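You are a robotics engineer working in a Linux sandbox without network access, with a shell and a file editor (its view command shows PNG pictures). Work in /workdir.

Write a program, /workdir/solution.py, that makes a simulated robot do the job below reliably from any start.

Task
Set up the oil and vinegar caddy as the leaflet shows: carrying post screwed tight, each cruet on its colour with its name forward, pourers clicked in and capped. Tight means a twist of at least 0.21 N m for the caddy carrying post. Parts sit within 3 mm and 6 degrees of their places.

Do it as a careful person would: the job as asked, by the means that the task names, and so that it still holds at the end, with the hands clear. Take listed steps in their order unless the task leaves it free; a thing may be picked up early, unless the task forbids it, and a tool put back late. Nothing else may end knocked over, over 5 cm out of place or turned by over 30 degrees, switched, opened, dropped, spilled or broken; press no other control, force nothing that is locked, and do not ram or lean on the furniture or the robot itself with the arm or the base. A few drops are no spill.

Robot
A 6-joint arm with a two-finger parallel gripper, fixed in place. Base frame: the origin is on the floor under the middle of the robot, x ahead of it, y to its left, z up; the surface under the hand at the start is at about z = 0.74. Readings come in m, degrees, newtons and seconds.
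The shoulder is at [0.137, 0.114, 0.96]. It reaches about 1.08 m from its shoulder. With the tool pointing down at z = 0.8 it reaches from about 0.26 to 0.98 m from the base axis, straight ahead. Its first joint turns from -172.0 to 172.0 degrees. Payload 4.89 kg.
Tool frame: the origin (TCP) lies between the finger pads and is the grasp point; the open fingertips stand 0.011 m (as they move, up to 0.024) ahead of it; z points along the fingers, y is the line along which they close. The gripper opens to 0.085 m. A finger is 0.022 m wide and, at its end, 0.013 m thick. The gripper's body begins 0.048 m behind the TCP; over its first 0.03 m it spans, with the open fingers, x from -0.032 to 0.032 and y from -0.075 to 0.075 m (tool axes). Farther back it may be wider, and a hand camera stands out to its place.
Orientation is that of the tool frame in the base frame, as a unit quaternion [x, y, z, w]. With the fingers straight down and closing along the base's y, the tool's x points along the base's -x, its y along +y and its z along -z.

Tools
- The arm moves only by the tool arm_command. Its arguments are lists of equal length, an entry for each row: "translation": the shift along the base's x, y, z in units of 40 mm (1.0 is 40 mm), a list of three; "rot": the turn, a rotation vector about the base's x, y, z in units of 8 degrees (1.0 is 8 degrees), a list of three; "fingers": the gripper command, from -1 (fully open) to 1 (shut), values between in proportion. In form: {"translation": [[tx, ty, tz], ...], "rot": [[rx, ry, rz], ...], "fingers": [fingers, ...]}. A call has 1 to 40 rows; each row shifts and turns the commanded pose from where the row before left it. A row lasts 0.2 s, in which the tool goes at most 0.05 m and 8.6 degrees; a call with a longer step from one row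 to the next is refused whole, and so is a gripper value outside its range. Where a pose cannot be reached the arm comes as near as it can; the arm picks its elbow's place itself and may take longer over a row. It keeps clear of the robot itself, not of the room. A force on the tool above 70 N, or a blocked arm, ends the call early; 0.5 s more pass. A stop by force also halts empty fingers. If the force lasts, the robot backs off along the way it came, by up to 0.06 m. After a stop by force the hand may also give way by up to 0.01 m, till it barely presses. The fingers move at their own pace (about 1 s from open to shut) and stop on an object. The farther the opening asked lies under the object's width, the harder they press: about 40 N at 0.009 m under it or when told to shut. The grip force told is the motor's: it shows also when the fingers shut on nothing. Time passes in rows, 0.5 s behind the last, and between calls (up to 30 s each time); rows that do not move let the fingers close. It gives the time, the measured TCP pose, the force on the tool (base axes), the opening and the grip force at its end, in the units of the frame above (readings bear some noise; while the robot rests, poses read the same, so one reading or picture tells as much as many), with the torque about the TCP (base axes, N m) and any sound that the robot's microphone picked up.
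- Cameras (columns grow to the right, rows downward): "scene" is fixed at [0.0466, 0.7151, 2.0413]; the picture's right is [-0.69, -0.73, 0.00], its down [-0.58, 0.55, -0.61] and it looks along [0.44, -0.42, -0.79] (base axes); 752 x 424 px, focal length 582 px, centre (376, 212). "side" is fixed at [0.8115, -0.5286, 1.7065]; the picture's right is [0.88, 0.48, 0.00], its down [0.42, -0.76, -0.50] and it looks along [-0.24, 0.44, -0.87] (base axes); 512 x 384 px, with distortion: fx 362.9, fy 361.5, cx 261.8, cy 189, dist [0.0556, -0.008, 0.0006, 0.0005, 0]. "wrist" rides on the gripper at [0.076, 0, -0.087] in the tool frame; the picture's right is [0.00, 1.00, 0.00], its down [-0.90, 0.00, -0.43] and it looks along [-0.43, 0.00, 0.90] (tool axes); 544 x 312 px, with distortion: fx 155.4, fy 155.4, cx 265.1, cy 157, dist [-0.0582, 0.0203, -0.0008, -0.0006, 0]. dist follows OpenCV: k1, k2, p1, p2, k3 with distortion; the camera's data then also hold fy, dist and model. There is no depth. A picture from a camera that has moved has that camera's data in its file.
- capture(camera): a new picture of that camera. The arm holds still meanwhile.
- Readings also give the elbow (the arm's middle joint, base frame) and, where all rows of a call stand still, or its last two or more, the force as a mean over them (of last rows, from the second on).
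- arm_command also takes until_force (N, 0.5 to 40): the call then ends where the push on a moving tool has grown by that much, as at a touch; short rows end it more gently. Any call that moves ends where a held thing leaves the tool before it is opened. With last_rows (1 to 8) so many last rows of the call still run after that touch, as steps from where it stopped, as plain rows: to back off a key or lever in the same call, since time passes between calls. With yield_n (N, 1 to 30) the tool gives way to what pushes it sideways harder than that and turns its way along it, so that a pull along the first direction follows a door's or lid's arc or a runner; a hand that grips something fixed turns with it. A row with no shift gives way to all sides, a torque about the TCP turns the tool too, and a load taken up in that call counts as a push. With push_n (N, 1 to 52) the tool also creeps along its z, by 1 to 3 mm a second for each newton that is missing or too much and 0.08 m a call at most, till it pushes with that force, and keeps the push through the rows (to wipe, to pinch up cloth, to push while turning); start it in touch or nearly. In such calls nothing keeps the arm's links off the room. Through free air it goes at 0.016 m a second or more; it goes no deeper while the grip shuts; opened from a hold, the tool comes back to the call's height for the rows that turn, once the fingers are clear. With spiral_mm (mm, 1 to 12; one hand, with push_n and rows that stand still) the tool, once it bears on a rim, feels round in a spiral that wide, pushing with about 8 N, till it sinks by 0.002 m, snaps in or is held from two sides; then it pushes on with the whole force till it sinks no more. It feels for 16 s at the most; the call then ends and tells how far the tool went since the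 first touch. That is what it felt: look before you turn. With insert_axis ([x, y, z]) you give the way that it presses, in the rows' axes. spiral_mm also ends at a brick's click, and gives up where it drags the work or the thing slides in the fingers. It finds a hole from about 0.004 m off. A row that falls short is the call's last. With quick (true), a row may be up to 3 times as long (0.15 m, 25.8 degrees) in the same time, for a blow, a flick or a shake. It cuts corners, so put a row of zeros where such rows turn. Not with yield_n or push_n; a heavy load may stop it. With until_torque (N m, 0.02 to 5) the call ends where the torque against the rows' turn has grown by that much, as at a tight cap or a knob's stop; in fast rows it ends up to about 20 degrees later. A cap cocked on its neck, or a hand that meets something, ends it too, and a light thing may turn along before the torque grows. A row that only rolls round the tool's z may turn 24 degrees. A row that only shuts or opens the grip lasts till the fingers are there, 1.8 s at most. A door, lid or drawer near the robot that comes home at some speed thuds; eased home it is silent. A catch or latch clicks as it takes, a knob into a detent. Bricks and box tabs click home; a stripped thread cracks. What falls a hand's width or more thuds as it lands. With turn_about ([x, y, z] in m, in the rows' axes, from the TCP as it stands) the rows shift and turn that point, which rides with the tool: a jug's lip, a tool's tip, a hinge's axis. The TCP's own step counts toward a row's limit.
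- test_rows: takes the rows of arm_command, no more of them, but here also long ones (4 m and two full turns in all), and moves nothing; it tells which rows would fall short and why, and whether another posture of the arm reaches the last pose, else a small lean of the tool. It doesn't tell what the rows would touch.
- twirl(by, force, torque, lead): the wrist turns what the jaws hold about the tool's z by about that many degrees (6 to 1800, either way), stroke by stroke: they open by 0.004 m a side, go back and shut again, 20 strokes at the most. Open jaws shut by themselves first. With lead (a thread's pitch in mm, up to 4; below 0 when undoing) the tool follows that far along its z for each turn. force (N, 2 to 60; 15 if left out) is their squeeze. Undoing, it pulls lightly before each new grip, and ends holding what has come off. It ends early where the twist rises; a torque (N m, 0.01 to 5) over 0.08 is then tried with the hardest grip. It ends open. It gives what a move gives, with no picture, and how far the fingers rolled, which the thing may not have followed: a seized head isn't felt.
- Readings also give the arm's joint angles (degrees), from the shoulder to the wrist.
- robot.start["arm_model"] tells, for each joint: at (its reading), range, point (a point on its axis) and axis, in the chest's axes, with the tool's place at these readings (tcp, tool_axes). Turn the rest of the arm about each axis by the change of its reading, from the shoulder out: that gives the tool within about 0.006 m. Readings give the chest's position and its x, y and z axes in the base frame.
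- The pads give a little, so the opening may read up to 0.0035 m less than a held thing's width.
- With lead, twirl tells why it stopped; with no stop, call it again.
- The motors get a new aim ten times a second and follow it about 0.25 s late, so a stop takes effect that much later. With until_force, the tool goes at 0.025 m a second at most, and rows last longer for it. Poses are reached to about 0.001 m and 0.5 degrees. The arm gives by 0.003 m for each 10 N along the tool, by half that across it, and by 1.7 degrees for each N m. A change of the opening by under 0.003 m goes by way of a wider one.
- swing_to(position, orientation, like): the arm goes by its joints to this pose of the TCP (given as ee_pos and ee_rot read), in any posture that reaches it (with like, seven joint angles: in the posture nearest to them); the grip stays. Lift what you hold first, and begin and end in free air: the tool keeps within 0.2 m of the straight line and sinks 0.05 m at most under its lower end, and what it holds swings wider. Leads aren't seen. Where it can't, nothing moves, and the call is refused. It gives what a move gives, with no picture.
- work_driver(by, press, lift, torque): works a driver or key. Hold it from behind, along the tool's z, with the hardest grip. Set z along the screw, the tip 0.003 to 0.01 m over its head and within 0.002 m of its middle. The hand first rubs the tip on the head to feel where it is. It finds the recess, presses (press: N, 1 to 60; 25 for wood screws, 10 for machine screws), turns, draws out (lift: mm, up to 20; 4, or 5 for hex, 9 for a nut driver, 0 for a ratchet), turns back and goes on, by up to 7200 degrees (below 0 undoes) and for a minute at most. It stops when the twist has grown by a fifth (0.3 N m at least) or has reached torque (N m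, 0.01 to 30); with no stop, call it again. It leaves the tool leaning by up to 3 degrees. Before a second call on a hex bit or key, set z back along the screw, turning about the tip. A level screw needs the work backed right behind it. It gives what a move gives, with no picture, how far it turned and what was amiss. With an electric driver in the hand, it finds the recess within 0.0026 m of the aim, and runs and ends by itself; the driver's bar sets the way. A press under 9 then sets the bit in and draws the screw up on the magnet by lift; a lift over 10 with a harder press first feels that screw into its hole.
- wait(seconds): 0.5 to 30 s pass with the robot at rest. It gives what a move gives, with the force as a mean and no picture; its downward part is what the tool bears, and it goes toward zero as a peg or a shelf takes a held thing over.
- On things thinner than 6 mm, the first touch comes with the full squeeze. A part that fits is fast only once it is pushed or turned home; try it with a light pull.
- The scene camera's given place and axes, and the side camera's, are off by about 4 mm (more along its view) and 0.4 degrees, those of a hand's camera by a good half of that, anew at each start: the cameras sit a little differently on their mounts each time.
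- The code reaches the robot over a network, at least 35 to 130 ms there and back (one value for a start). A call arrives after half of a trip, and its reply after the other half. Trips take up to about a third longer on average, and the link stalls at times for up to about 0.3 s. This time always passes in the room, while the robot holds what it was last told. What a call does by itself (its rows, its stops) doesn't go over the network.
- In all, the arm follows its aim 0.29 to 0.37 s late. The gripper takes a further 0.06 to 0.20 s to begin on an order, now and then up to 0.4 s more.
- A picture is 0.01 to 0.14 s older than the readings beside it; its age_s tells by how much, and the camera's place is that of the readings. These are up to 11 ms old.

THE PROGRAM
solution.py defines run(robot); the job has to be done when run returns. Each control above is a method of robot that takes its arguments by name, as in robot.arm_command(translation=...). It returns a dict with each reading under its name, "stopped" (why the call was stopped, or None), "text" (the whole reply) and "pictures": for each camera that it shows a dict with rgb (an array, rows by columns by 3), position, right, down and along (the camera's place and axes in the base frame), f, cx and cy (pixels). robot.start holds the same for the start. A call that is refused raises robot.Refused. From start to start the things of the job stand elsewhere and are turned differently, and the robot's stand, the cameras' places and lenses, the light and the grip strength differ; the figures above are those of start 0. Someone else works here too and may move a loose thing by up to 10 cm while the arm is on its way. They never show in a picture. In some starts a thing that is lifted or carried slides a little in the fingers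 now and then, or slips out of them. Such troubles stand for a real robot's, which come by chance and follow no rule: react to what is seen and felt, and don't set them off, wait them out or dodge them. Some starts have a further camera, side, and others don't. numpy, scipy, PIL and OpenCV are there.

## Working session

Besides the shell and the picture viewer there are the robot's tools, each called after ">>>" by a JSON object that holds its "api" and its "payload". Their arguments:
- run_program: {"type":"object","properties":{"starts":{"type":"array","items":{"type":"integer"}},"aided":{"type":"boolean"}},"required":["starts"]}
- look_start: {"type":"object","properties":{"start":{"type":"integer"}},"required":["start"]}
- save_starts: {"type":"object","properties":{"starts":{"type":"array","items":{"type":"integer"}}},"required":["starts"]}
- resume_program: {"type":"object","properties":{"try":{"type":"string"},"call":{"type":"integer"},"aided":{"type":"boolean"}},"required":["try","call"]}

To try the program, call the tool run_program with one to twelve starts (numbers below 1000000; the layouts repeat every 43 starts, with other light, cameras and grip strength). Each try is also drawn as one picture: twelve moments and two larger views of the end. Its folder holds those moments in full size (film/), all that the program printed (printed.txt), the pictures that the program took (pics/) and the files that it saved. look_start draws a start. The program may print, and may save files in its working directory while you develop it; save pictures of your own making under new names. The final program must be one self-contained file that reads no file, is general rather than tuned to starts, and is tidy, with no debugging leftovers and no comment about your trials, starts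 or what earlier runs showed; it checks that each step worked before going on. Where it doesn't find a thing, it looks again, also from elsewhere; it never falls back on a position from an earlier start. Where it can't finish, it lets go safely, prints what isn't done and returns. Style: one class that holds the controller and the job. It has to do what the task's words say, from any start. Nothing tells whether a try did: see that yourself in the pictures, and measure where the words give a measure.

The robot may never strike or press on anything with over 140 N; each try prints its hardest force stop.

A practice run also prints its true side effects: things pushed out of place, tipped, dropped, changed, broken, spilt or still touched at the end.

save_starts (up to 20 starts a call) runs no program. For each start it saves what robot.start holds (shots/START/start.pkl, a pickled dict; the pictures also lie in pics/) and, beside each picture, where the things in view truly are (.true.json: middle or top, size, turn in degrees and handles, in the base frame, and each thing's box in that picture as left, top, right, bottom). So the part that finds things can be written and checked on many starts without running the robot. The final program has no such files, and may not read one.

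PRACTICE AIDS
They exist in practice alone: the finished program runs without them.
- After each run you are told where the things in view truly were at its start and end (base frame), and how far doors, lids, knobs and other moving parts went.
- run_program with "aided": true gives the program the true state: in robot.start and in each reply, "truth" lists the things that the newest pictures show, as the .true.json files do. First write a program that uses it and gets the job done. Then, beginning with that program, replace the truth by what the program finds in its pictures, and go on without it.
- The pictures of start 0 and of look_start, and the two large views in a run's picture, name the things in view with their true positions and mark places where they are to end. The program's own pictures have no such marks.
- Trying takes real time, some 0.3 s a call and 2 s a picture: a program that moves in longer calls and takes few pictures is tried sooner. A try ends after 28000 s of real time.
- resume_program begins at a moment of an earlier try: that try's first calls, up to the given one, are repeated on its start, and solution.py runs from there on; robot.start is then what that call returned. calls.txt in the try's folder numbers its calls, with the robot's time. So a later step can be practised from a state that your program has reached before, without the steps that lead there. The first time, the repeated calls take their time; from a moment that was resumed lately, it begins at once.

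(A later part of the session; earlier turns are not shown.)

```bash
    except Exception as e: _P('FATAL',_tb.format_exc()); print('FATAL',repr(e))
    _P('end cpu',_tm.process_time())
E
cat > build.sh <<'E'
#!/bin/bash
cd /workdir; cat src/a_shapes.py src/b_vision.py src/c_arm.py src/d_see.py src/e_job.py > sol.py
if [ "$1" = final ]; then cp sol.py solution.py; else cat sol.py dev.py > solution.py; fi
python -c "import sol" && wc -l sol.py
E
chmod +x build.sh; ./build.sh; python - <<'E'
import sys; sys.path.insert(0,'/workdir')
from sol import *; import pickle
class R: start=pickle.load(open('/workdir/shots/2/start.pkl','rb'))
j=Caddy(R); print(j.upper_arm,j.forearm,j.wrist,j.side,j.hand_length,j.shoulder,j.posture(j.pos,j.rot),R.start['joint angles'])
print(pointing(0,0).round(2),pointing(0,30).round(2),pad_point(.02,45,.006),pad_point(.02,0,.006))
r=j.route(np.array([.6,.1,.9]),pointing(170,20)); print(len(r[0]),r[0][::6].round(3))
E
```

```text
1475 sol.py
0.4250354128976646 0.3920244986459461 2.22670217397728e-05 0.13396714 0.26186275031015765 [0.06   0.     0.9601] (np.float64(-0.1568547583610177), np.float64(-105.72717601788482), array([[ 0.051     , -0.5262    ,  1.36156275],
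       [ 0.05100604, -0.52617857,  1.36156275],
       [-0.07794582, -0.48986583,  1.36156275]])) [-105.7, 2.6, 0.0, 93.7, 96.3, 90.0, -105.7]
[[-1.  0.  0.]
 [ 0.  1.  0.]
 [-0.  0. -1.]] [[-0.87  0.    0.5 ]
 [ 0.    1.    0.  ]
 [-0.5   0.   -0.87]] [0.00675736 0.         0.01978007] [0.         0.         0.01802271]Traceback (most recent call last):
  File "<stdin>", line 6, in <module>
TypeError: 'NoneType' object is not subscriptable
```

```bash
cd /workdir && ls && cat build.sh && cat src/a_shapes.py
```

```text
__pycache__
build.sh
cal.py
cal6.pkl
crop.py
dev.py
ex.py
geo.py
lg.sh
lib.py
mont.py
pics
runs
shots
sol.py
solution.py
src
start0
t10.py
t11.py
t12.py
t13.py
t14.py
t15.py
t2.py
t3.py
t4.py
t5.py
t6.py
t7.py
t8.py
t9.py
tr.py
v
#!/bin/bash
cd /workdir; cat src/a_shapes.py src/b_vision.py src/c_arm.py src/d_see.py src/e_job.py > sol.py
if [ "$1" = final ]; then cp sol.py solution.py; else cat sol.py dev.py > solution.py; fi
python -c "import sol" && wc -l sol.py
"""Sets up the oil and vinegar caddy: pillars, rail, post, cruets, pourers and caps.

Every thing is a set of convex solids. The same solids serve to find it in the hand camera's
pictures, to tell what hides it, and to keep the hand clear of it.
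"""
from functools import lru_cache
from itertools import product
from types import SimpleNamespace

import cv2
import numpy as np
from scipy.spatial import ConvexHull
from scipy.spatial.transform import Rotation

MM = 0.001
UP = np.array([0.0, 0.0, 1.0])
STILL = [0.0, 0.0, 0.0]
TABLE_HEIGHT = 0.74
OPEN = 0.085
SIDES = 24

# Round parts from the foot up, in mm: (from height, to height, lower radius, upper radius, tone).
ROUND = {
    "pillar": [(0, 32, 8.6, 8.6, "dark"), (32, 40, 3.4, 3.4, "steel")],
    "post": [(0, 14, 9.3, 9.3, "dark"), (14, 95, 5.5, 5.5, "dark"), (95, 101, 11, 15, "brown"),
             (101, 121, 15, 15, "brown"), (121, 129, 15, 10, "brown")],
    "cruet": [(0, 86, 21.5, 21.5, "own"), (86, 102, 21.5, 12.3, "own"), (102, 122, 12.3, 12.3, "own")],
    "pourer": [(0, 13, 4.5, 7.5, "grey"), (13, 19, 11.5, 11.5, None), (19, 23, 11.5, 11.5, "steel"),
               (23, 48, 3.7, 2.6, "steel")],
    "cap": [(0, 24, 8.2, 8.2, "white"), (24, 29, 8.2, 4.5, "white")],
}
# Flat things: length, width and thickness in mm.
FLAT = {"base": (368, 80, 22), "rail": (357, 55, 7), "holder": (220, 108, 18), "table": (1160, 575, 0)}
TABLE = FLAT["table"][:2]
# Places along the base in mm, from left to right as seen from its front.
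DISCS = {"green": -127, "yellow": -60, "blue": 60, "red": 127}
PINS = (-168, 168)
DISC_RADIUS, HOLE_RADIUS = 26, 24
CRADLE_HEIGHT = 14
# The leaflet's half width, how far it leans back and its height, in mm.
LEAFLET = (210, 155, 260)
# Paint colours as (log red/green, log green/blue).
PAINTS = {"green": (-0.18, 0.60), "yellow": (0.15, 0.92), "blue": (-0.26, -0.36), "red": (0.78, 0.02)}
# The print on the cruets: the heights of its two lines and of blank strips beside them, in mm, and
# how much ink each line has (0 to 9) every 2 degrees round the front.
LINES, BLANKS = ((61, 71), (50, 56)), ((75, 81), (38, 45))
INK = {
    "green": ("000000555555555555555555555555555555555555555555555555000000",
              "000000000000000000000555555555555555555000000000000000000000"),
    "yellow": ("000004444444444444444444444444444444444444444444444444400000",
               "000000000000000000000444444444444444444000000000000000000000"),
    "blue": ("000000055555555555555555555555555555555555555555555550000000",
             "000000000000004444444444444444444444444444444400000000000000"),
    "red": ("000004444444444444444444444444444444444444444444444444400000",
            "000000000000004444444444444444444444444444444400000000000000"),
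}
# Where to grip, in mm: heights on the part (the usual one first), its width there, and how far the
# fingertips go past that height.
GRIPS = {
    "pillar": ((22, 25), 17.5, 10),
    "post": ((111, 108), 30, 10),
    "cruet": ((112, 110), 24.5, 9),
    "pourer": ((18, 21), 23.5, 3.5),
    "cap": ((16, 19), 16.5, 8),
    "rail": ((3.5,), 55, 7),
}
# How far each part slides in or on, in mm, and the push that seats it, in N.
FITS = {"pillar": (14, 10), "rail": (18, 10), "post": (7, 8), "cruet": (39, 8), "pourer": (14, 15), "cap": (23, 6)}
# Heights of the seated parts' feet over the base's foot, in mm.
SEATS = {"pillar": 22, "rail": 54, "post": 61, "cruet": 22, "pourer": 130, "cap": 155}
# The leaflet's steps in their order: (part, the colour that it belongs to, its place along the base).
STEPS = ([("pillar", None, at) for at in PINS] + [("rail", None, 0), ("post", None, 0)]
         + [(kind, colour, at) for kind in ("cruet", "pourer", "cap") for colour, at in DISCS.items()])
THREAD_DEPTH = 4.3 * MM
TIGHT, TWIST = 0.21, 0.32
CAMERA = np.array([0.076, 0.0, -0.087])
CAMERA_AXES = np.array([[0, 1, 0], [-0.903, 0, -0.43], [-0.43, 0, 0.903]])
YAWS = np.arange(0, 360, 10)


def unit(vector):
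    return vector / np.maximum(np.linalg.norm(vector, axis=-1, keepdims=True), 1e-12)


def ramp(value, start, end):
    return np.clip((value - start) / (end - start), 0, 1)


def turn(axis, degrees):
    return Rotation.from_rotvec(np.asarray(axis, float) * np.radians(degrees)).as_matrix()


def rotvec(rot):
    return Rotation.from_matrix(rot).as_rotvec(degrees=True)


def wrap(degrees):
    return (degrees + 180) % 360 - 180


def heading(vector):
    return np.degrees(np.arctan2(vector[1], vector[0]))


def flat(vector):
    return vector * [1, 1, 0]


def frame_along(axis):
    """The smallest rotation that takes the vertical to this axis."""
    pivot = np.cross(UP, axis)
    return turn(unit(pivot), np.degrees(np.arctan2(np.linalg.norm(pivot), axis[2])))


def pointing(yaws, tilts):
    """Tool frames with the fingers down: the camera faces back along the yaw, and they tilt away from it."""
    angles = np.stack(np.broadcast_arrays(180 - np.asarray(tilts, float), yaws), axis=-1)
    return Rotation.from_euler("yz", angles, degrees=True).as_matrix()


def circle(radius, z, x=0.0, count=SIDES):
    angles = np.arange(count) * 2 * np.pi / count
    return np.c_[x + radius * np.cos(angles), radius * np.sin(angles), np.full(count, z)] * MM


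def rectangle(x0, x1, y0, y1, z):
    return np.array([[x0, y0, z], [x1, y0, z], [x1, y1, z], [x0, y1, z]]) * MM


def solid(lower, upper):
    """The convex solid between two rings: its corners and a fixed number of bounding planes."""
    corners = np.r_[lower, upper]
    planes = np.unique(ConvexHull(corners).equations.round(5), axis=0)
    return SimpleNamespace(corners=corners, planes=np.resize(planes, (SIDES + 2, 4)))


def block(x0, x1, y0, y1, z0, z1):
    return solid(rectangle(x0, x1, y0, y1, z0), rectangle(x0, x1, y0, y1, z1))


def peg(radius, z0, z1, x=0.0):
    return solid(circle(radius, z0, x), circle(radius, z1, x))


def subdivide(ring, spacing):
    """Points along a closed polygon, and the index of the side that each lies on."""
    steps = np.roll(ring, -1, axis=0) - ring
    ends = np.r_[0, np.cumsum(np.linalg.norm(steps, axis=1))]
    count = max(int(ends[-1] / spacing), 4)
    along = (np.arange(count) + 0.5) * ends[-1] / count
    side = np.searchsorted(ends, along) - 1
    return side, (along - ends[side]) / np.diff(ends)[side]


def between(ring, side, share):
    return ring[side] + share[:, None] * (np.roll(ring, -1, axis=0) - ring)[side]


def skin(body, spacing):
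    """Points spread over a solid's surface."""
    lower, upper = np.split(body.corners, 2)
    levels = int(np.linalg.norm(upper - lower, axis=1).max() / spacing) + 2
    rings = [lower + share * (upper - lower) for share in np.linspace(0, 1, levels)]
    for ring in (lower, upper):
        middle = ring.mean(0)
        levels = int(np.linalg.norm(ring - middle, axis=1).min() / spacing) + 1
        rings += [middle + share * (ring - middle) for share in (np.arange(levels) + 0.3) / levels]
    corners = [ring for ring in rings if len(ring) == 4]
    return np.concatenate(corners + [between(ring, *subdivide(ring, spacing)) for ring in rings])


@lru_cache(maxsize=None)
def solids_of(kind):
    if kind in ROUND:
        return [solid(circle(r0, h0), circle(r1, h1)) for h0, h1, r0, r1, _ in ROUND[kind]]
    if kind == "leaflet":
        half, lean, height = LEAFLET
        return [solid(rectangle(-half, half, 0, lean + 60, 0), rectangle(-half, half, lean, lean + 5, height))]
    if kind == "table":
        return [block(-TABLE[0] / 2, TABLE[0] / 2, -TABLE[1] / 2, TABLE[1] / 2, -30, 0)]
    if kind == "clutter":
        return [block(-900, 900, -700, 700, 0, ROUND["post"][-1][1])]
    if kind == "wall":
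        return [block(-1500, 1500, 0, 300, -100, 1200)]
    if kind == "studs":
        top = FLAT["base"][2]
        return [peg(9, top, top + 32), peg(3, top + 32, top + 50)] + [peg(3.7, top, top + 14, x) for x in PINS]
    length, width, top = FLAT[kind]
    return [block(-length / 2, length / 2, -width / 2, width / 2, 0, top)] + (solids_of("studs") if kind == "base" else [])


@lru_cache(maxsize=None)
def edges_of(kind):
    """A flat thing's upper edges: points, outward normals, and how deep the wall under each goes."""
    if kind == "leaflet":
        half, lean, height = LEAFLET
        ring = np.array([[-half, 0, 0], [half, 0, 0], [half, lean, height], [-half, lean, height]]) * MM
        rings = [(ring, 0)]
    else:
        length, width, top = FLAT[kind]
        rings = [(rectangle(-length / 2, length / 2, -width / 2, width / 2, top), top * (kind == "rail"))]
        if kind == "base":
            rings += [(circle(DISC_RADIUS, top, x, 48), 0) for x in DISCS.values()]
        if kind == "rail":
            rings += [(circle(HOLE_RADIUS, top, x, 48)[::-1], top) for x in DISCS.values()]
    points, tangents, depths = [], [], []
    for ring, depth in rings:
        side, share = subdivide(ring, (8 if len(ring) == 4 else 3) * MM)
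        points.append(between(ring, side, share))
        tangents.append(unit(np.roll(ring, -1, axis=0) - ring)[side])
        depths.append(np.full(len(side), depth * MM))
    return np.concatenate(points), np.concatenate(tangents), np.concatenate(depths)


@lru_cache(maxsize=None)
def probes_of(kind):
    """Points inside a round part, section by section: (tone, points, share of its outline's area)."""
    groups = []
    for h0, h1, r0, r1, tone in ROUND[kind]:
        area = (h1 - h0 + 0.5 * r1) * (r0 + r1)
        index = np.arange(int(np.clip(area / 20, 6, 40)))
        level = (index + 0.5) / len(index)
        radius = (r0 + level * (r1 - r0)) * np.sqrt((index * 0.755 + 0.3) % 1) * 0.9
        points = np.c_[radius * np.cos(index * 2.4), radius * np.sin(index * 2.4), h0 + level * (h1 - h0)]
        if tone:
            groups.append((tone, points * MM, area))
    return groups


def length_of(kind):
    return ROUND[kind][-1][1] * MM


def fingertip_reach(opening):
    """How far the fingertips stand ahead of the TCP."""
    return -0.033 + np.sqrt(0.0572 ** 2 - (opening / 2 - 0.0055) ** 2)


@lru_cache(maxsize=None)
def hand_of(opening_mm):
    """The hand in the tool frame: the solids that the camera sees, and points all over it."""
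    inner, tip = opening_mm / 2, fingertip_reach(opening_mm * MM) / MM
    fingers, links = [], []
    for mirror in ([1, 1, 1], [1, -1, 1]):
        fingers.append(solid(rectangle(-11, 11, inner, inner + 13, tip) * mirror,
                             rectangle(-11.5, 11.5, inner, inner + 16, tip - 38) * mirror))
        links.append(solid(rectangle(-15, 15, inner, inner + 31, tip - 38) * mirror,
                           rectangle(-19, 19, min(inner, 20), 76, -47) * mirror))
    palm = [block(-19, 19, -76, 76, -100, -47), block(-32, 32, -42, 42, -100, -47)]
    rest = [peg(40, -215, -100), block(-56, -30, -19, 19, -122, -83), block(30, 99, -18, 18, -128, -82),
            peg(62, -300, -205)]
    points = [skin(body, spacing * MM) for bodies, spacing in ((fingers, 4.5), (links, 8), (palm + rest[:3], 12),
                                                               (rest[3:], 25)) for body in bodies]
    return fingers + links + palm, np.concatenate(points)


def thing(kind, pos, rot, colour=None):
    """Something in the room: pos is the middle of its foot, the third column of rot its axis."""
    return SimpleNamespace(kind=kind, solids=solids_of(kind), pos=np.array(pos, float), rot=np.array(rot, float),
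                           colour=colour)


def world(item, points):
    return np.asarray(points) @ item.rot.T + item.pos


def local(item, points):
    return (points - item.pos) @ item.rot


def middle_of(item):
    return world(item, UP * (length_of(item.kind) / 2 if item.kind in ROUND else 0))


def is_standing(item):
    return item.rot[2, 2] > 0.97


def obstacles(items):
    """The planes and bounding boxes of the things' solids, in the base frame."""
    planes, corners = [np.zeros((0, SIDES + 2, 4))], []
    for item in items:
        for body in item.solids:
            normals = body.planes[:, :3] @ item.rot.T
            planes.append(np.c_[normals, body.planes[:, 3] - normals @ item.pos][None])
            corners.append(world(item, body.corners))
    return SimpleNamespace(planes=np.concatenate(planes),
                           low=np.reshape([points.min(0) for points in corners], (-1, 3)),
                           high=np.reshape([points.max(0) for points in corners], (-1, 3)))


def distance(scene, points, limit):
    """The least distance from the points to the obstacles, up to a limit; below 0 inside them."""
    least = limit
    near = ((scene.low - limit < points.max(0)) & (scene.high + limit > points.min(0))).all(1)
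    for planes, low, high in zip(scene.planes[near], scene.low[near], scene.high[near]):
        close = points[points[:, 2] < high[2] + limit]
        close = close[((close > low - limit) & (close < high + limit)).all(1)]
        if len(close):
            least = min(least, (close @ planes[:, :3].T + planes[:, 3]).max(1).min())
    return least


def hidden(planes, eye, points, spare=0.004):
    """Which points lie behind one of the solids, as seen from the eye."""
    rays = points - eye
    ends = 1 - spare / np.linalg.norm(rays, axis=1)
    result = np.zeros(len(points), bool)
    for body in planes:
        slope = rays @ body[:, :3].T
        cut = -(body[:, :3] @ eye + body[:, 3]) / np.where(slope == 0, 1e-12, slope)
        enter = np.maximum(np.where(slope < 0, cut, 0).max(1), 0)
        result |= enter < np.minimum(np.where(slope >= 0, cut, 9).min(1), ends)
    return result


@lru_cache(maxsize=None)
def skin_of(kind):
    return np.concatenate([skin(body, 6 * MM) for body in solids_of(kind)])


def pad_point(width, tilt, bite):
    """The middle, in the tool frame, of the level line across a pad that lies bite over its lowest corner."""
    half, tip = 11 * MM, fingertip_reach(width)
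    sine, cosine = abs(np.sin(np.radians(tilt))), np.cos(np.radians(tilt))
    across = min(bite / max(sine, 1e-6), 2 * half)
    return np.array([np.sign(tilt) * (half - across / 2), 0, tip - (2 * bite - across * sine) / cosine / 2])
```

```bash
cd /workdir && cat src/b_vision.py
```

```text
def make_view(picture, eye_error=np.zeros(6)):
    """A picture freed of distortion, with its camera."""
    lens = np.array([[picture["f"], 0, picture["cx"]], [0, picture.get("fy", picture["f"]), picture["cy"]],
                     [0, 0, 1]])
    rows, columns = picture["rgb"].shape[:2]
    across, down = cv2.initUndistortRectifyMap(lens, np.array(picture.get("dist", np.zeros(5)), float), None,
                                               lens, (columns, rows), cv2.CV_32FC1)
    free = (across > 1) & (across < columns - 2) & (down > 1) & (down < rows - 2)
    free[[0, -1]] = free[:, [0, -1]] = False
    axes = Rotation.from_matrix([picture["right"], picture["down"], picture["along"]]).as_matrix()
    view = SimpleNamespace(rgb=cv2.remap(np.ascontiguousarray(picture["rgb"]), across, down, cv2.INTER_CUBIC),
                           lens=lens, free=free.astype(np.uint8), axes=axes, eye=np.array(picture["position"], float))
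    remount(view, eye_error)
    return view


def remount(view, error):
    """Shifts and turns a view's camera by an error given in the camera's own axes."""
    view.eye = view.eye + error[:3] @ view.axes
    view.axes = Rotation.from_rotvec(error[3:]).as_matrix().T @ view.axes


def project(view, points):
    rays = (points - view.eye) @ (view.lens @ view.axes).T
    return np.where(rays[..., 2:] > 0.01, rays[..., :2] / np.maximum(rays[..., 2:], 0.01), -1e4)


def sample(image, pixels):
    grid = np.ascontiguousarray(pixels, np.float32).reshape(-1, pixels.shape[-2], 2)
    values = cv2.remap(image, grid, None, cv2.INTER_LINEAR)
    return values.reshape(pixels.shape[:-1] + image.shape[2:]).astype(np.float32)


def cover(view, items, grow=0):
    """The mask of the pixels that these things take up."""
    mask = np.zeros_like(view.free)
    for item in items:
        for body in item.solids:
            corners = world(item, body.corners)
            pixels = project(view, corners)
            if pixels.min() == -1e4:
                pixels = project(view, skin(SimpleNamespace(corners=corners), 0.02))
                pixels = pixels[pixels[:, 0] > -1e4]
            if len(pixels) > 2:
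                cv2.fillConvexPoly(mask, cv2.convexHull(np.int32(np.round(pixels * 4))), 1, shift=2)
    return cv2.dilate(mask, np.ones((2 * grow + 1,) * 2, np.uint8))


def log_colour(rgb):
    """log red/green, log green/blue and log brightness."""
    logs = np.log(rgb.astype(np.float32) + 6)
    return logs[..., 0] - logs[..., 1], logs[..., 1] - logs[..., 2], logs[..., 1]


def paint_tones(red, yellow):
    tones = {}
    for name, (a, b) in PAINTS.items():
        strength = (red * a + yellow * b) / (a * a + b * b)
        aside = abs(red * b - yellow * a) / (a * a + b * b)
        tones[name] = ramp(strength, 0.4, 0.6) * ramp(aside / np.maximum(strength, 0.1), 0.5, 0.3)
    return tones


def add_tones(view, wood):
    """Says for each pixel how well it fits each tone. Colours count against the table top nearby."""
    red, yellow, light = (channel - level for channel, level in zip(log_colour(view.rgb), map(float, wood)))
    hue = red - 0.42 * yellow
    table = ramp(abs(hue), 0.06, 0.035) * ramp(abs(yellow), 0.2, 0.15) * ramp(light, -1.1, -0.8)
    sure = cv2.erode(np.float32(cv2.blur(table, (3, 3)) > 0.6) * view.free, np.ones((3, 3)))
    sums = cv2.resize(np.dstack([(red + yellow) * sure, light * sure, sure]), None, fx=0.25, fy=0.25,
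                      interpolation=cv2.INTER_AREA)
    sums = cv2.GaussianBlur(sums, (0, 0), 2.5) + 0.03 * cv2.GaussianBlur(sums, (0, 0), 12)
    nearby = cv2.resize(sums[..., :2] / (sums[..., 2:] + 1e-3), view.free.shape[::-1])
    warmth, shine = red + yellow - nearby[..., 0], light - nearby[..., 1]
    tones = paint_tones(red + 0.17, yellow + 0.26)
    dark = ramp(shine, -0.3, -0.7) * ramp(warmth, 0.05, -0.1) * (1 - tones["blue"])
    pale = ramp(warmth, -0.06, -0.24) * ramp(np.hypot(red + 0.17, yellow + 0.27), 0.36, 0.24)
    brown = ramp(hue, 0.035, 0.08) * ramp(yellow, -0.22, -0.12) * (1 - tones["red"])
    tones.update(table=table, dark=dark, steel=pale * (1 - dark), grey=np.maximum(pale, dark), brown=brown,
                 white=pale * ramp(shine - 0.5 * warmth, 0.0, 0.3))
    view.tones = {name: np.uint8(tone * 255) for name, tone in tones.items()}
    view.level = float(np.exp(wood[2] + np.median(nearby[..., 1])))


def plan_grid(centre, half_size, step):
    offsets = np.arange(-half_size, half_size + step / 2, step)
    xs, ys = np.meshgrid(offsets, offsets)
    return centre + np.dstack([xs, ys, np.zeros_like(xs)])


def mosaic(views, grid, images, masks=None):
    """The mean of the views' tone images on a grid of points, and how many views see each point."""
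    total = seen = 0
    for index, view in enumerate(views):
        mask = view.free if masks is None else masks[index]
        values = sample(np.dstack([images[index] * mask, mask * 255]), project(view, grid)) / 255
        total, seen = total + values[..., 0], seen + values[..., 1]
    return total / (seen + 0.05), seen


def best_match(grid, layers, yaws, radius=0.25):
    """Slides and turns weighted patches over mosaics. Returns the best score, its place and its yaw.

    A layer is a mosaic with a function that gives the weight of the points (x, y), in mm."""
    step = grid[0, 1, 0] - grid[0, 0, 0]
    offsets = plan_grid(np.zeros(3), step * round(radius / step), step) / MM
    best = (-np.inf, None, None)
    for yaw in yaws:
        x, y, _ = np.moveaxis(offsets @ turn(UP, yaw), -1, 0)
        score = sum(cv2.filter2D(np.float32(image), -1, np.float32(weights(x, y)), borderType=cv2.BORDER_CONSTANT)
                    for image, weights in layers)
        index = np.unravel_index(score.argmax(), score.shape)
        best = max(best, (score[index], grid[index], yaw), key=lambda match: match[0])
    return best


def contrast(inside, around):
    return inside / inside.sum() - (around & ~inside) / max((around & ~inside).sum(), 1)


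def outline(view, item):
    """Points on the edges that a thing shows to a camera, with the edges' normals in the picture."""
    if item.kind not in ROUND:
        points, tangents, depths = edges_of(item.kind)
        wall_shows = (np.cross(tangents, UP) * (local(item, view.eye) - points)).sum(1) > 0
        points = world(item, points - np.outer(depths * wall_shows, UP))
        along = unit(project(view, points + tangents @ item.rot.T * MM) - project(view, points))
        return points, along[:, ::-1] * [1, -1]
    hulls = []
    for body in item.solids:
        corners = world(item, body.corners)
        pixels = project(view, corners)
        if pixels.min() == -1e4:
            return np.zeros((0, 3)), np.zeros((0, 2))
        order = cv2.convexHull(np.float32(pixels), returnPoints=False)[:, 0]
        along = unit(np.roll(pixels[order], -1, axis=0) - pixels[order])
        hulls.append((corners[order], pixels[order], along[:, ::-1] * [1, -1]))
    points, normals = [], []
    for index, (corners, pixels, outward) in enumerate(hulls):
        if ROUND[item.kind][index][4] is None:
            continue
        side, share = subdivide(pixels, 1.5)
        ring = between(corners, side, share)
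        outside = project(view, ring) + 0.7 * outward[side]
        shows = np.ones(len(ring), bool)
        for other, (_, rim, facing) in enumerate(hulls):
            mirror_below = ROUND[item.kind][other][4] is None and other < index
            if other != index and not mirror_below:
                shows &= (outside @ facing.T - (rim * facing).sum(1)).max(1) > 0
        points.append(ring[shows])
        normals.append(outward[side][shows])
    return np.concatenate(points), np.concatenate(normals)


def edge_profiles(view, points, normals, offsets):
    """How fast the colour changes along each normal, and which profiles lie in the free picture."""
    pixels = project(view, points)[:, None] + normals[:, None] * offsets[None, :, None]
    mix = np.float32([[0.3, 0.4, 0.3], [2.2, -2.2, 0], [0, 2.2, -2.2]]) / view.level
    colours = sample(cv2.transform(np.float32(view.rgb), mix), pixels)
    strength = np.linalg.norm(np.gradient(colours, offsets, axis=1), axis=2)
    return strength, sample(view.free, pixels).min(1) > 0.5


def align(items, views, others, slack, reach=6.0):
    """Moves a rigid group of things till its outlines lie on the edges in the views.

    slack holds the expected errors of its shift (3), its turn (3) and, if given, the camera's
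    mount (6). Returns the share of the outline that found an edge, and the mount's correction."""
    slack = np.r_[slack, np.zeros(12 - len(slack))]
    moved, support = np.zeros(12), 0.0
    for span in (reach, 4.0, 3.0):
        offsets = np.arange(-span, span + 0.1, 0.5)
        centre = middle_of(items[0])
        rows, strengths = [np.zeros((0, 12))], [np.zeros((0, len(offsets)))]
        for item in items:
            screens = obstacles([other for other in others + items if other is not item]).planes
            for view in views:
                points, normals = outline(view, item)
                if not len(points):
                    continue
                strength, usable = edge_profiles(view, points, normals, offsets)
                usable[usable] = ~hidden(screens, view.eye, points[usable])
                points, normals = points[usable], normals[usable]
                camera = view.lens @ view.axes
                across = (normals * project(view, points)).sum(1)
                push = (normals @ camera[:2] - np.outer(across, camera[2])) / ((points - view.eye) @ camera[2])[:, None]
                rows.append(np.c_[push, np.cross(points - centre, push), -push @ view.axes.T,
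                                  -np.cross(points - view.eye, push) @ view.axes.T] * slack)
                strengths.append(strength[usable])
        rows, strengths = np.concatenate(rows), np.concatenate(strengths)
        if len(rows) < 15:
            return 0.0, moved[6:] * slack[6:]
        step = np.zeros(12)
        for width in np.geomspace(span / 2, 0.9, 10):
            window = np.exp(-0.5 * ((offsets - (rows @ step)[:, None]) / width) ** 2)
            pull = strengths ** 2 * window
            weight = pull.sum(1) / (pull.sum(1) + 0.07 ** 2 * window.sum(1) + 1e-9)
            target = pull @ offsets / (pull.sum(1) + 1e-12)
            weighted = rows.T * weight / (1 + (target - rows @ step) ** 2 / width ** 2) / 2
            step = np.linalg.solve(weighted @ rows + np.eye(12), weighted @ target - moved)
        gaps = abs(offsets - (rows @ step)[:, None])
        peak = np.where(gaps < 0.8, strengths, 0).max(1)
        support = np.mean((peak > 0.05) & (peak >= 0.95 * np.where(gaps < 2, strengths, 0).max(1)))
        moved += step
        step *= slack
        rot = Rotation.from_rotvec(step[3:6]).as_matrix()
        for item in items:
            item.pos, item.rot = centre + step[:3] + rot @ (item.pos - centre), rot @ item.rot
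        for view in views:
            remount(view, step[6:])
    return support, moved[6:] * slack[6:]


def likeness(views, masks, kind, colour, feet, rots):
    """For each pose of a round part: how much of it the views show in its tones, from -1 to 1."""
    total = 0.0
    for tone, points, area in probes_of(kind):
        places = feet[:, None] + points @ rots.transpose(0, 2, 1)
        evidence = seen = 0.0
        for view, mask in zip(views, masks):
            pixels = project(view, places)
            known = sample(mask, pixels)
            evidence = evidence + known * (sample(view.tones[colour if tone == "own" else tone], pixels) / 127.5 - 1)
            seen = seen + known
        total = total + area * (evidence / (seen + 0.3)).mean(1)
    return total / outline_area(kind)


def outline_area(kind):
    return sum(area for _, _, area in probes_of(kind))


def resting_poses(kind, params, floor):
    """Feet and frames for rows of (middle x, middle y, height over the floor, heading, tilt)."""
    rots = Rotation.from_euler("yz", params[:, [4, 3]], degrees=True).as_matrix()
    heights, radii = np.reshape([(h0, r0, h1, r1) for h0, h1, r0, r1, _ in ROUND[kind]], (-1, 2)).T * MM
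    axes = rots[:, :, 2]
    lowest = (np.outer(axes[:, 2], heights) - np.outer(np.hypot(axes[:, 0], axes[:, 1]), radii)).min(1)
    return np.c_[params[:, :2] - axes[:, :2] * length_of(kind) / 2, floor + params[:, 2] - lowest], rots


def best_pose(views, masks, kind, colour, seed, floor, lying):
    """The standing or lying pose near a seed point in which a part fits the views best."""
    random = np.random.default_rng(0)
    length, radius = length_of(kind), max(section[2] for section in ROUND[kind]) * MM
    lift = max(seed[2] - floor - radius, 0) if lying else 0
    if lying:
        params = np.array([[*(seed + shift * length * turn(UP, yaw)[:, 0])[:2], lift, yaw, 90]
                           for yaw in range(0, 360, 15) for shift in (-0.25, 0, 0.25)])
        spread = np.array([0.07 * length + 2 * MM] * 2 + [4 * MM, 9, 7])
    else:
        params = np.array([[*seed[:2] + [dx, dy], lift, 0, 0] for dx, dy in product((-radius / 2, 0, radius / 2), repeat=2)])
        spread = np.array([radius / 3, radius / 3, 3 * MM, 0, 0])
    for scale in (1, 0.8, 0.55, 0.4, 0.25, 0.15, 0):
        scores = likeness(views, masks, kind, colour, *resting_poses(kind, params, floor))
        scores -= 6 * np.minimum(params[:, 2], 0.01)
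        order = np.argsort(-scores)[:4]
        if not scale or scores[order[0]] < (-0.25 if scale == 1 else 0.1 - 0.3 * scale):
            break
        children = np.repeat(params[order], 12 if lying else 6, axis=0)
        params = np.r_[params[order], children + scale * spread * random.normal(size=children.shape)]
        params[:, 2] = np.maximum(params[:, 2], 0)
    feet, rots = resting_poses(kind, params[order[:1]], floor)
    part = thing(kind, feet[0], rots[0], colour)
    part.likeness = scores[order[0]]
    return part


def ink_profiles(view, cruet, others):
    """How much ink each line of print shows every 2 degrees round a cruet, and how well the view sees it."""
    angles = np.radians(np.arange(180) * 2 + 1)
    outward = np.c_[np.cos(angles), np.sin(angles), np.zeros(180)] @ cruet.rot.T
    surface = cruet.pos + outward * ROUND["cruet"][0][2] * MM
    screens = obstacles(others).planes
    colours, clear = [], np.ones(180, bool)
    for low, high in LINES + BLANKS:
        points = surface + np.linspace(low, high, 6)[:, None, None] * MM * cruet.rot[:, 2]
        pixels = project(view, points)
        colours.append(sample(view.rgb, pixels).mean(0))
        clear &= (sample(view.free, pixels).min(0) > 0.5) & ~hidden(screens, view.eye, points[3])
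    rays = view.eye - (surface + 0.06 * cruet.rot[:, 2])
    facing = (unit(flat(rays)) * outward).sum(1)
    weight = clear * ramp(facing, 0.35, 0.8) * (unit(rays) * outward).sum(1) * (0.2 / np.linalg.norm(rays, axis=1)) ** 2
    lines, (above, below) = np.array(colours[:2]), colours[2:]
    blank = np.array([0.7 * above + 0.3 * below, 0.3 * above + 0.7 * below])
    weight = weight * ramp(np.abs(above - below).max(1) / (blank.max((0, 2)) + 10), 0.5, 0.25)
    if cruet.colour == "yellow":
        ink = (blank - lines)[..., :2].sum(-1) / (0.6 * blank[..., :2].sum(-1) + 5)
    else:
        ink = (lines.min(-1) - blank.min(-1)) / (1.3 * blank.max(-1) - blank.min(-1) + 5)
    return np.clip(ink, -0.2, 1), weight


def read_name(cruet, views, others):
    """Turns a standing cruet's frame so that its name faces its -y. Returns how well both ends were seen."""
    pattern = np.zeros((2, 180))
    pattern[:, 105:165] = np.array([list(map(int, line)) for line in INK[cruet.colour]]) / 9
    turned = np.array([np.roll(pattern, shift, axis=1) for shift in range(180)])
    match, energy, seen = np.zeros((3, 180))
    for view in views:
        ink, weight = ink_profiles(view, cruet, others)
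        match += (turned * ink * weight).sum((1, 2))
        energy += (turned ** 2 * weight).sum((1, 2))
        seen += weight
    best = np.argmax(match - 0.3 * energy - 0.01 * np.array([seen[line[0] > 0].sum() for line in turned]))
    near = (best + np.arange(-6, 7)) % 180
    scores = np.maximum(match[near], 0) / np.sqrt(energy[near] + 1e-6)
    peak = int(np.clip(scores.argmax(), 1, 11))
    before, top, after = scores[peak - 1:peak + 2]
    shift = near[peak] + np.clip((before - after) / min(2 * (before - 2 * top + after), -1e-9), -1, 1)
    cruet.rot = cruet.rot @ turn(UP, 2 * shift)
    ends = seen[(best + np.array([115, 155])) % 180].min()
    return ends * (match[best] > 0.3 * energy[best])
```

```bash
cd /workdir && cat src/c_arm.py
```

```text
class Caddy:
    """The controller and the job. A step that doesn't work raises RuntimeError and is tried afresh."""

    def __init__(self, robot):
        self.robot = robot
        self.note(robot.start)
        self.pos, self.rot = self.seen_pos, self.seen_rot
        self.opening = OPEN
        self.floor = TABLE_HEIGHT
        self.eye_error = np.zeros(6)
        self.wood = self.base = self.table = self.held = self.in_hand = None
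        self.fixtures, self.loose, self.mounted, self.survey_views = [], [], [], []
        model = robot.start["arm_model"]
        points, normal = np.array(model["point"]), np.array(model["axis"][1])
        links = np.diff(points[[1, 3, 4, 5]], axis=0)
        self.upper_arm, self.forearm, self.wrist = np.linalg.norm(links - np.outer(links @ normal, normal), axis=1)
        self.side = (points[5] - points[0]) @ normal
        self.hand_length = np.linalg.norm(model["tcp"] - points[5])
        self.shoulder = robot.start["chest position"] + np.r_[points[0, :2], points[1, 2]]

    # ---- The arm ----

    def note(self, reply):
        self.reply = reply
        self.seen_pos = np.array(reply["ee_pos"], float)
        self.seen_rot = Rotation.from_quat(reply["ee_rot"]).as_matrix()

    def posture(self, pos, rot):
        """For tool poses: how far the arm overreaches, the last joint's angle, and points on the outer links."""
        wrist = pos - self.hand_length * rot[..., 2] - self.shoulder
        swing = np.arctan2(wrist[..., 1], wrist[..., 0]) - np.arcsin(
            self.side / np.maximum(np.linalg.norm(wrist[..., :2], axis=-1), self.side))
        normal = np.stack([-np.sin(swing), np.cos(swing), np.zeros_like(swing)], axis=-1)
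        knuckle = wrist + self.wrist * unit(np.cross(normal, rot[..., 2]))
        arm_end = knuckle - self.side * normal
        excess = np.linalg.norm(arm_end, axis=-1) - (self.upper_arm + self.forearm - 0.012)
        roll = np.arctan2((np.cross(normal, rot[..., 1]) * rot[..., 2]).sum(-1), (normal * rot[..., 1]).sum(-1))
        return excess, np.degrees(roll), self.shoulder + np.stack([wrist, knuckle, arm_end], axis=-2)

    def within_reach(self, pos, rot):
        """The positions, drawn toward the shoulder as far as the arm needs."""
        for _ in range(4):
            excess = np.maximum(self.posture(pos, rot)[0] + 0.001, 0)
            pos = pos - unit(flat(pos - self.shoulder)) * 1.1 * excess[..., None]
        return pos

    def can_reach(self, pos, rot):
        excess, roll, _ = self.posture(pos, rot)
        return (excess < 0) & (abs(roll) < 166) & (np.linalg.norm(pos[..., :2] - self.shoulder[:2], axis=-1) > 0.26)

    def clearance(self, scene, pos, rot, opening, limit, load=None):
        """The gap between the obstacles and the hand, its load and the wrist, up to a limit."""
        points = hand_of(round(opening / MM))[1]
        if load is not None:
            points = np.r_[points, world(load, skin_of(load.kind))]
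        return min(distance(scene, points @ rot.T + pos, limit),
                   distance(scene, self.posture(pos, rot)[2], limit + 0.065) - 0.065)

    def send(self, positions, rotations, **options):
        """Runs through poses, one to a row. Returns whether a force or twist that was asked for ended it."""
        for first in range(0, len(positions), 40):
            places = np.r_[[self.pos], positions[first:first + 40]]
            frames = np.r_[[self.rot], rotations[first:first + 40]]
            shifts = np.diff(places, axis=0)
            self.note(self.robot.arm_command(
                translation=(shifts / 0.04).tolist(),
                rot=(rotvec(frames[1:] @ frames[:-1].transpose(0, 2, 1)) / 8).tolist(),
                fingers=[1 - 2 * self.opening / OPEN] * len(shifts), **options))
            self.pos, self.rot = places[-1], frames[-1]
            stop = self.reply["stopped"] or ""
            fell_short = "out of reach" in self.reply["text"]
            if stop or fell_short or "push_n" in options:
                self.pos, self.rot = self.seen_pos, self.seen_rot
            if stop and not fell_short and "until_force" in options:
                way = unit(places[-1] - places[0])
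                self.pos, self.rot = places[0] + way * ((self.seen_pos - places[0]) @ way), frames[-1]
            if self.held and ("left the tool" in stop or self.reply["gripper_width"] < self.held_width - 0.005):
                raise RuntimeError(f"the {self.held.kind} slipped out of the fingers")
            if fell_short or "passed its limit" in stop or (stop and not options):
                raise RuntimeError(f"the arm stopped short ({stop or 'out of reach'})")
            if stop:
                return True
        return False

    def stay(self, rows=1, **options):
        return self.send([self.pos] * rows, [self.rot] * rows, **options)

    @staticmethod
    def sweep(start, end, twist, step):
        """Poses from one pose to another: a turn by twist about the vertical, blended with what remains."""
        rest = rotvec(turn(UP, -twist) @ end[1] @ start[1].T)
        rows = int(max(np.linalg.norm(end[0] - start[0]) / step, np.hypot(twist, np.linalg.norm(rest)) / 7.5)) + 1
        shares = np.arange(1, rows + 1)[:, None] / rows
        return start[0] + shares * (end[0] - start[0]), turn(shares * UP, twist) @ turn(shares * rest, 1) @ start[1]

    def glide(self, pos, rot=None, step=0.02, **options):
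        """Goes straight to a pose nearby."""
        rot = self.rot if rot is None else rot
        twist = wrap(heading(rot[:, 1]) - heading(self.rot[:, 1]))
        positions, rotations = self.sweep((self.pos, self.rot), (pos, rot), twist, step)
        return self.send(self.within_reach(positions, rotations), rotations, **options)

    def route(self, pos, rot):
        """Rows that lead up, across over everything, and down to a pose; None if there is no such way."""
        things, above = obstacles(self.room()), obstacles(self.room() + [self.clutter()])
        twist = wrap(heading(rot[:, 1]) - heading(self.rot[:, 1]))
        opening = max(self.opening, self.reply["gripper_width"])
        for height in np.arange(max(self.pos[2], pos[2]), max(self.pos[2], 1.25) + MM, 0.015):
            corners = [(np.r_[place[:2], height], frame) for place, frame in ((self.pos, self.rot), (pos, rot))]
            for way in (twist, twist - 360 * np.sign(twist)):
                legs = [self.sweep((self.pos, self.rot), corners[0], 0, 0.03), self.sweep(*corners, way, 0.035),
                        self.sweep(corners[1], (pos, rot), 0, 0.03)]
                legs = [(self.within_reach(places, frames), frames) for places, frames in legs]
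                rolls = self.posture(*legs[1])[1]
                if abs(rolls).max() > 173 or abs(np.diff(rolls, prepend=self.posture(*corners[0])[1])).max() > 60:
                    continue
                checks = [(above, 0.014, legs[1]), (above, 0.014, [rows[-1:] for rows in legs[0]]),
                          (things, 0.0, [rows[:-1] for rows in legs[2]])]
                if all(self.clearance(scene, place, frame, opening, 0.02, self.in_hand) > margin
                       for scene, margin, leg in checks for place, frame in zip(*leg)):
                    return [np.concatenate([np.r_[leg[i], leg[i][-1:]] for leg in legs]) for i in (0, 1)]
        return None

    def travel(self, pos, rot):
        rows = self.route(pos, rot)
        if rows is None:
            raise RuntimeError("there is no clear way for the hand")
        self.send(*rows)

    def set_fingers(self, opening):
        self.opening = opening
        self.stay()

    # ---- Looking ----

    def clutter(self):
        """The space over the table in which something may stand that wasn't seen there."""
        return thing("clutter", [0.7, 0, self.floor], turn(UP, 90))

    def carried(self):
        """The held thing where it is now."""
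        return thing(self.held.kind, self.seen_pos + self.seen_rot @ self.in_hand.pos, self.seen_rot @ self.in_hand.rot,
                     self.held.colour)

    def snap(self):
        view = make_view(self.robot.capture(camera="wrist")["pictures"]["wrist"], self.eye_error)
        hand = SimpleNamespace(solids=hand_of(round(self.reply["gripper_width"] / MM))[0], pos=self.seen_pos,
                               rot=self.seen_rot)
        view.free &= ~cover(view, [hand], 3 if self.eye_error.any() else 8)
        if self.wood is not None:
            add_tones(view, self.wood)
        return view

    def look(self, points, eyes, yaw=None, yaw_slack=150.0):
        """Takes a picture of the points, from as near to one of the wished places as the arm can safely get."""
        points, eyes = np.atleast_2d(points), np.atleast_2d(eyes)
        yaw = heading(self.rot[:, 1]) - 90 if yaw is None else yaw
        index, turns, tilts, lifts = np.array(list(product(
            range(len(eyes)), range(-180, 180, 15), (0, 12, 25, 38), (0, 0.025, 0.05, 0.09, 0.14, 0.2)))).T
        wishes, rots = eyes[index.astype(int)], pointing(yaw + turns, tilts)
        places = self.within_reach(wishes + np.outer(lifts, UP) - rots @ CAMERA, rots)
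        cameras = places + rots @ CAMERA
        rays = (points - cameras[:, None]) @ rots @ CAMERA_AXES.T
        across, down = np.moveaxis(rays[..., :2] / np.maximum(rays[..., 2:], 0.02), -1, 0)
        outside = np.maximum(abs(across) - 1.1, 0) + np.maximum(abs(down + 0.42) - 0.4, 0)
        others = [item for item in self.room() if distance(obstacles([item]), points, 0.01) > 0.002]
        screened = np.array([hidden(obstacles(others).planes, eye, points).mean() for eye in eyes])
        cost = (np.linalg.norm(cameras - wishes, axis=1) / 0.03 + 15 * outside.mean(1) + abs(down.mean(1) + 0.35)
                + abs(turns) / yaw_slack + tilts / 50 + 5 * screened[index.astype(int)])
        scene = obstacles(self.room() + [self.clutter()])
        usable = self.can_reach(places, rots) & (places[:, 2] > self.floor + 0.15)
        for choice in np.flatnonzero(usable)[np.argsort(cost[usable])][:600]:
            if self.clearance(scene, places[choice], rots[choice], self.opening or 0.03, 0.02, self.in_hand) > 0.015:
                rows = self.route(places[choice], rots[choice])
                if rows is not None:
                    self.send(*rows)
                    return self.snap()
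        raise RuntimeError("there is no place to look from")

    def look_round(self, item, count):
        """Pictures of a thing from straight above and then from sides that differ."""
        middle = middle_of(item)
        points = world(item, np.outer([0, 0.5, 1], UP) * length_of(item.kind))
        views = [self.look(points, np.r_[middle[:2], max(self.floor + 0.245, points[:, 2].max() + 0.13)])]
        sides = np.r_[middle[:2], max(self.floor + 0.22, middle[2] + 0.14)] + circle(135, 0, count=12)
        while len(views) < count:
            apart = np.min([np.linalg.norm(flat(sides - view.eye), axis=1) for view in views], axis=0)
            views.append(self.look(points, sides[apart > min(0.12, 0.75 * apart.max())]))
        return views
```

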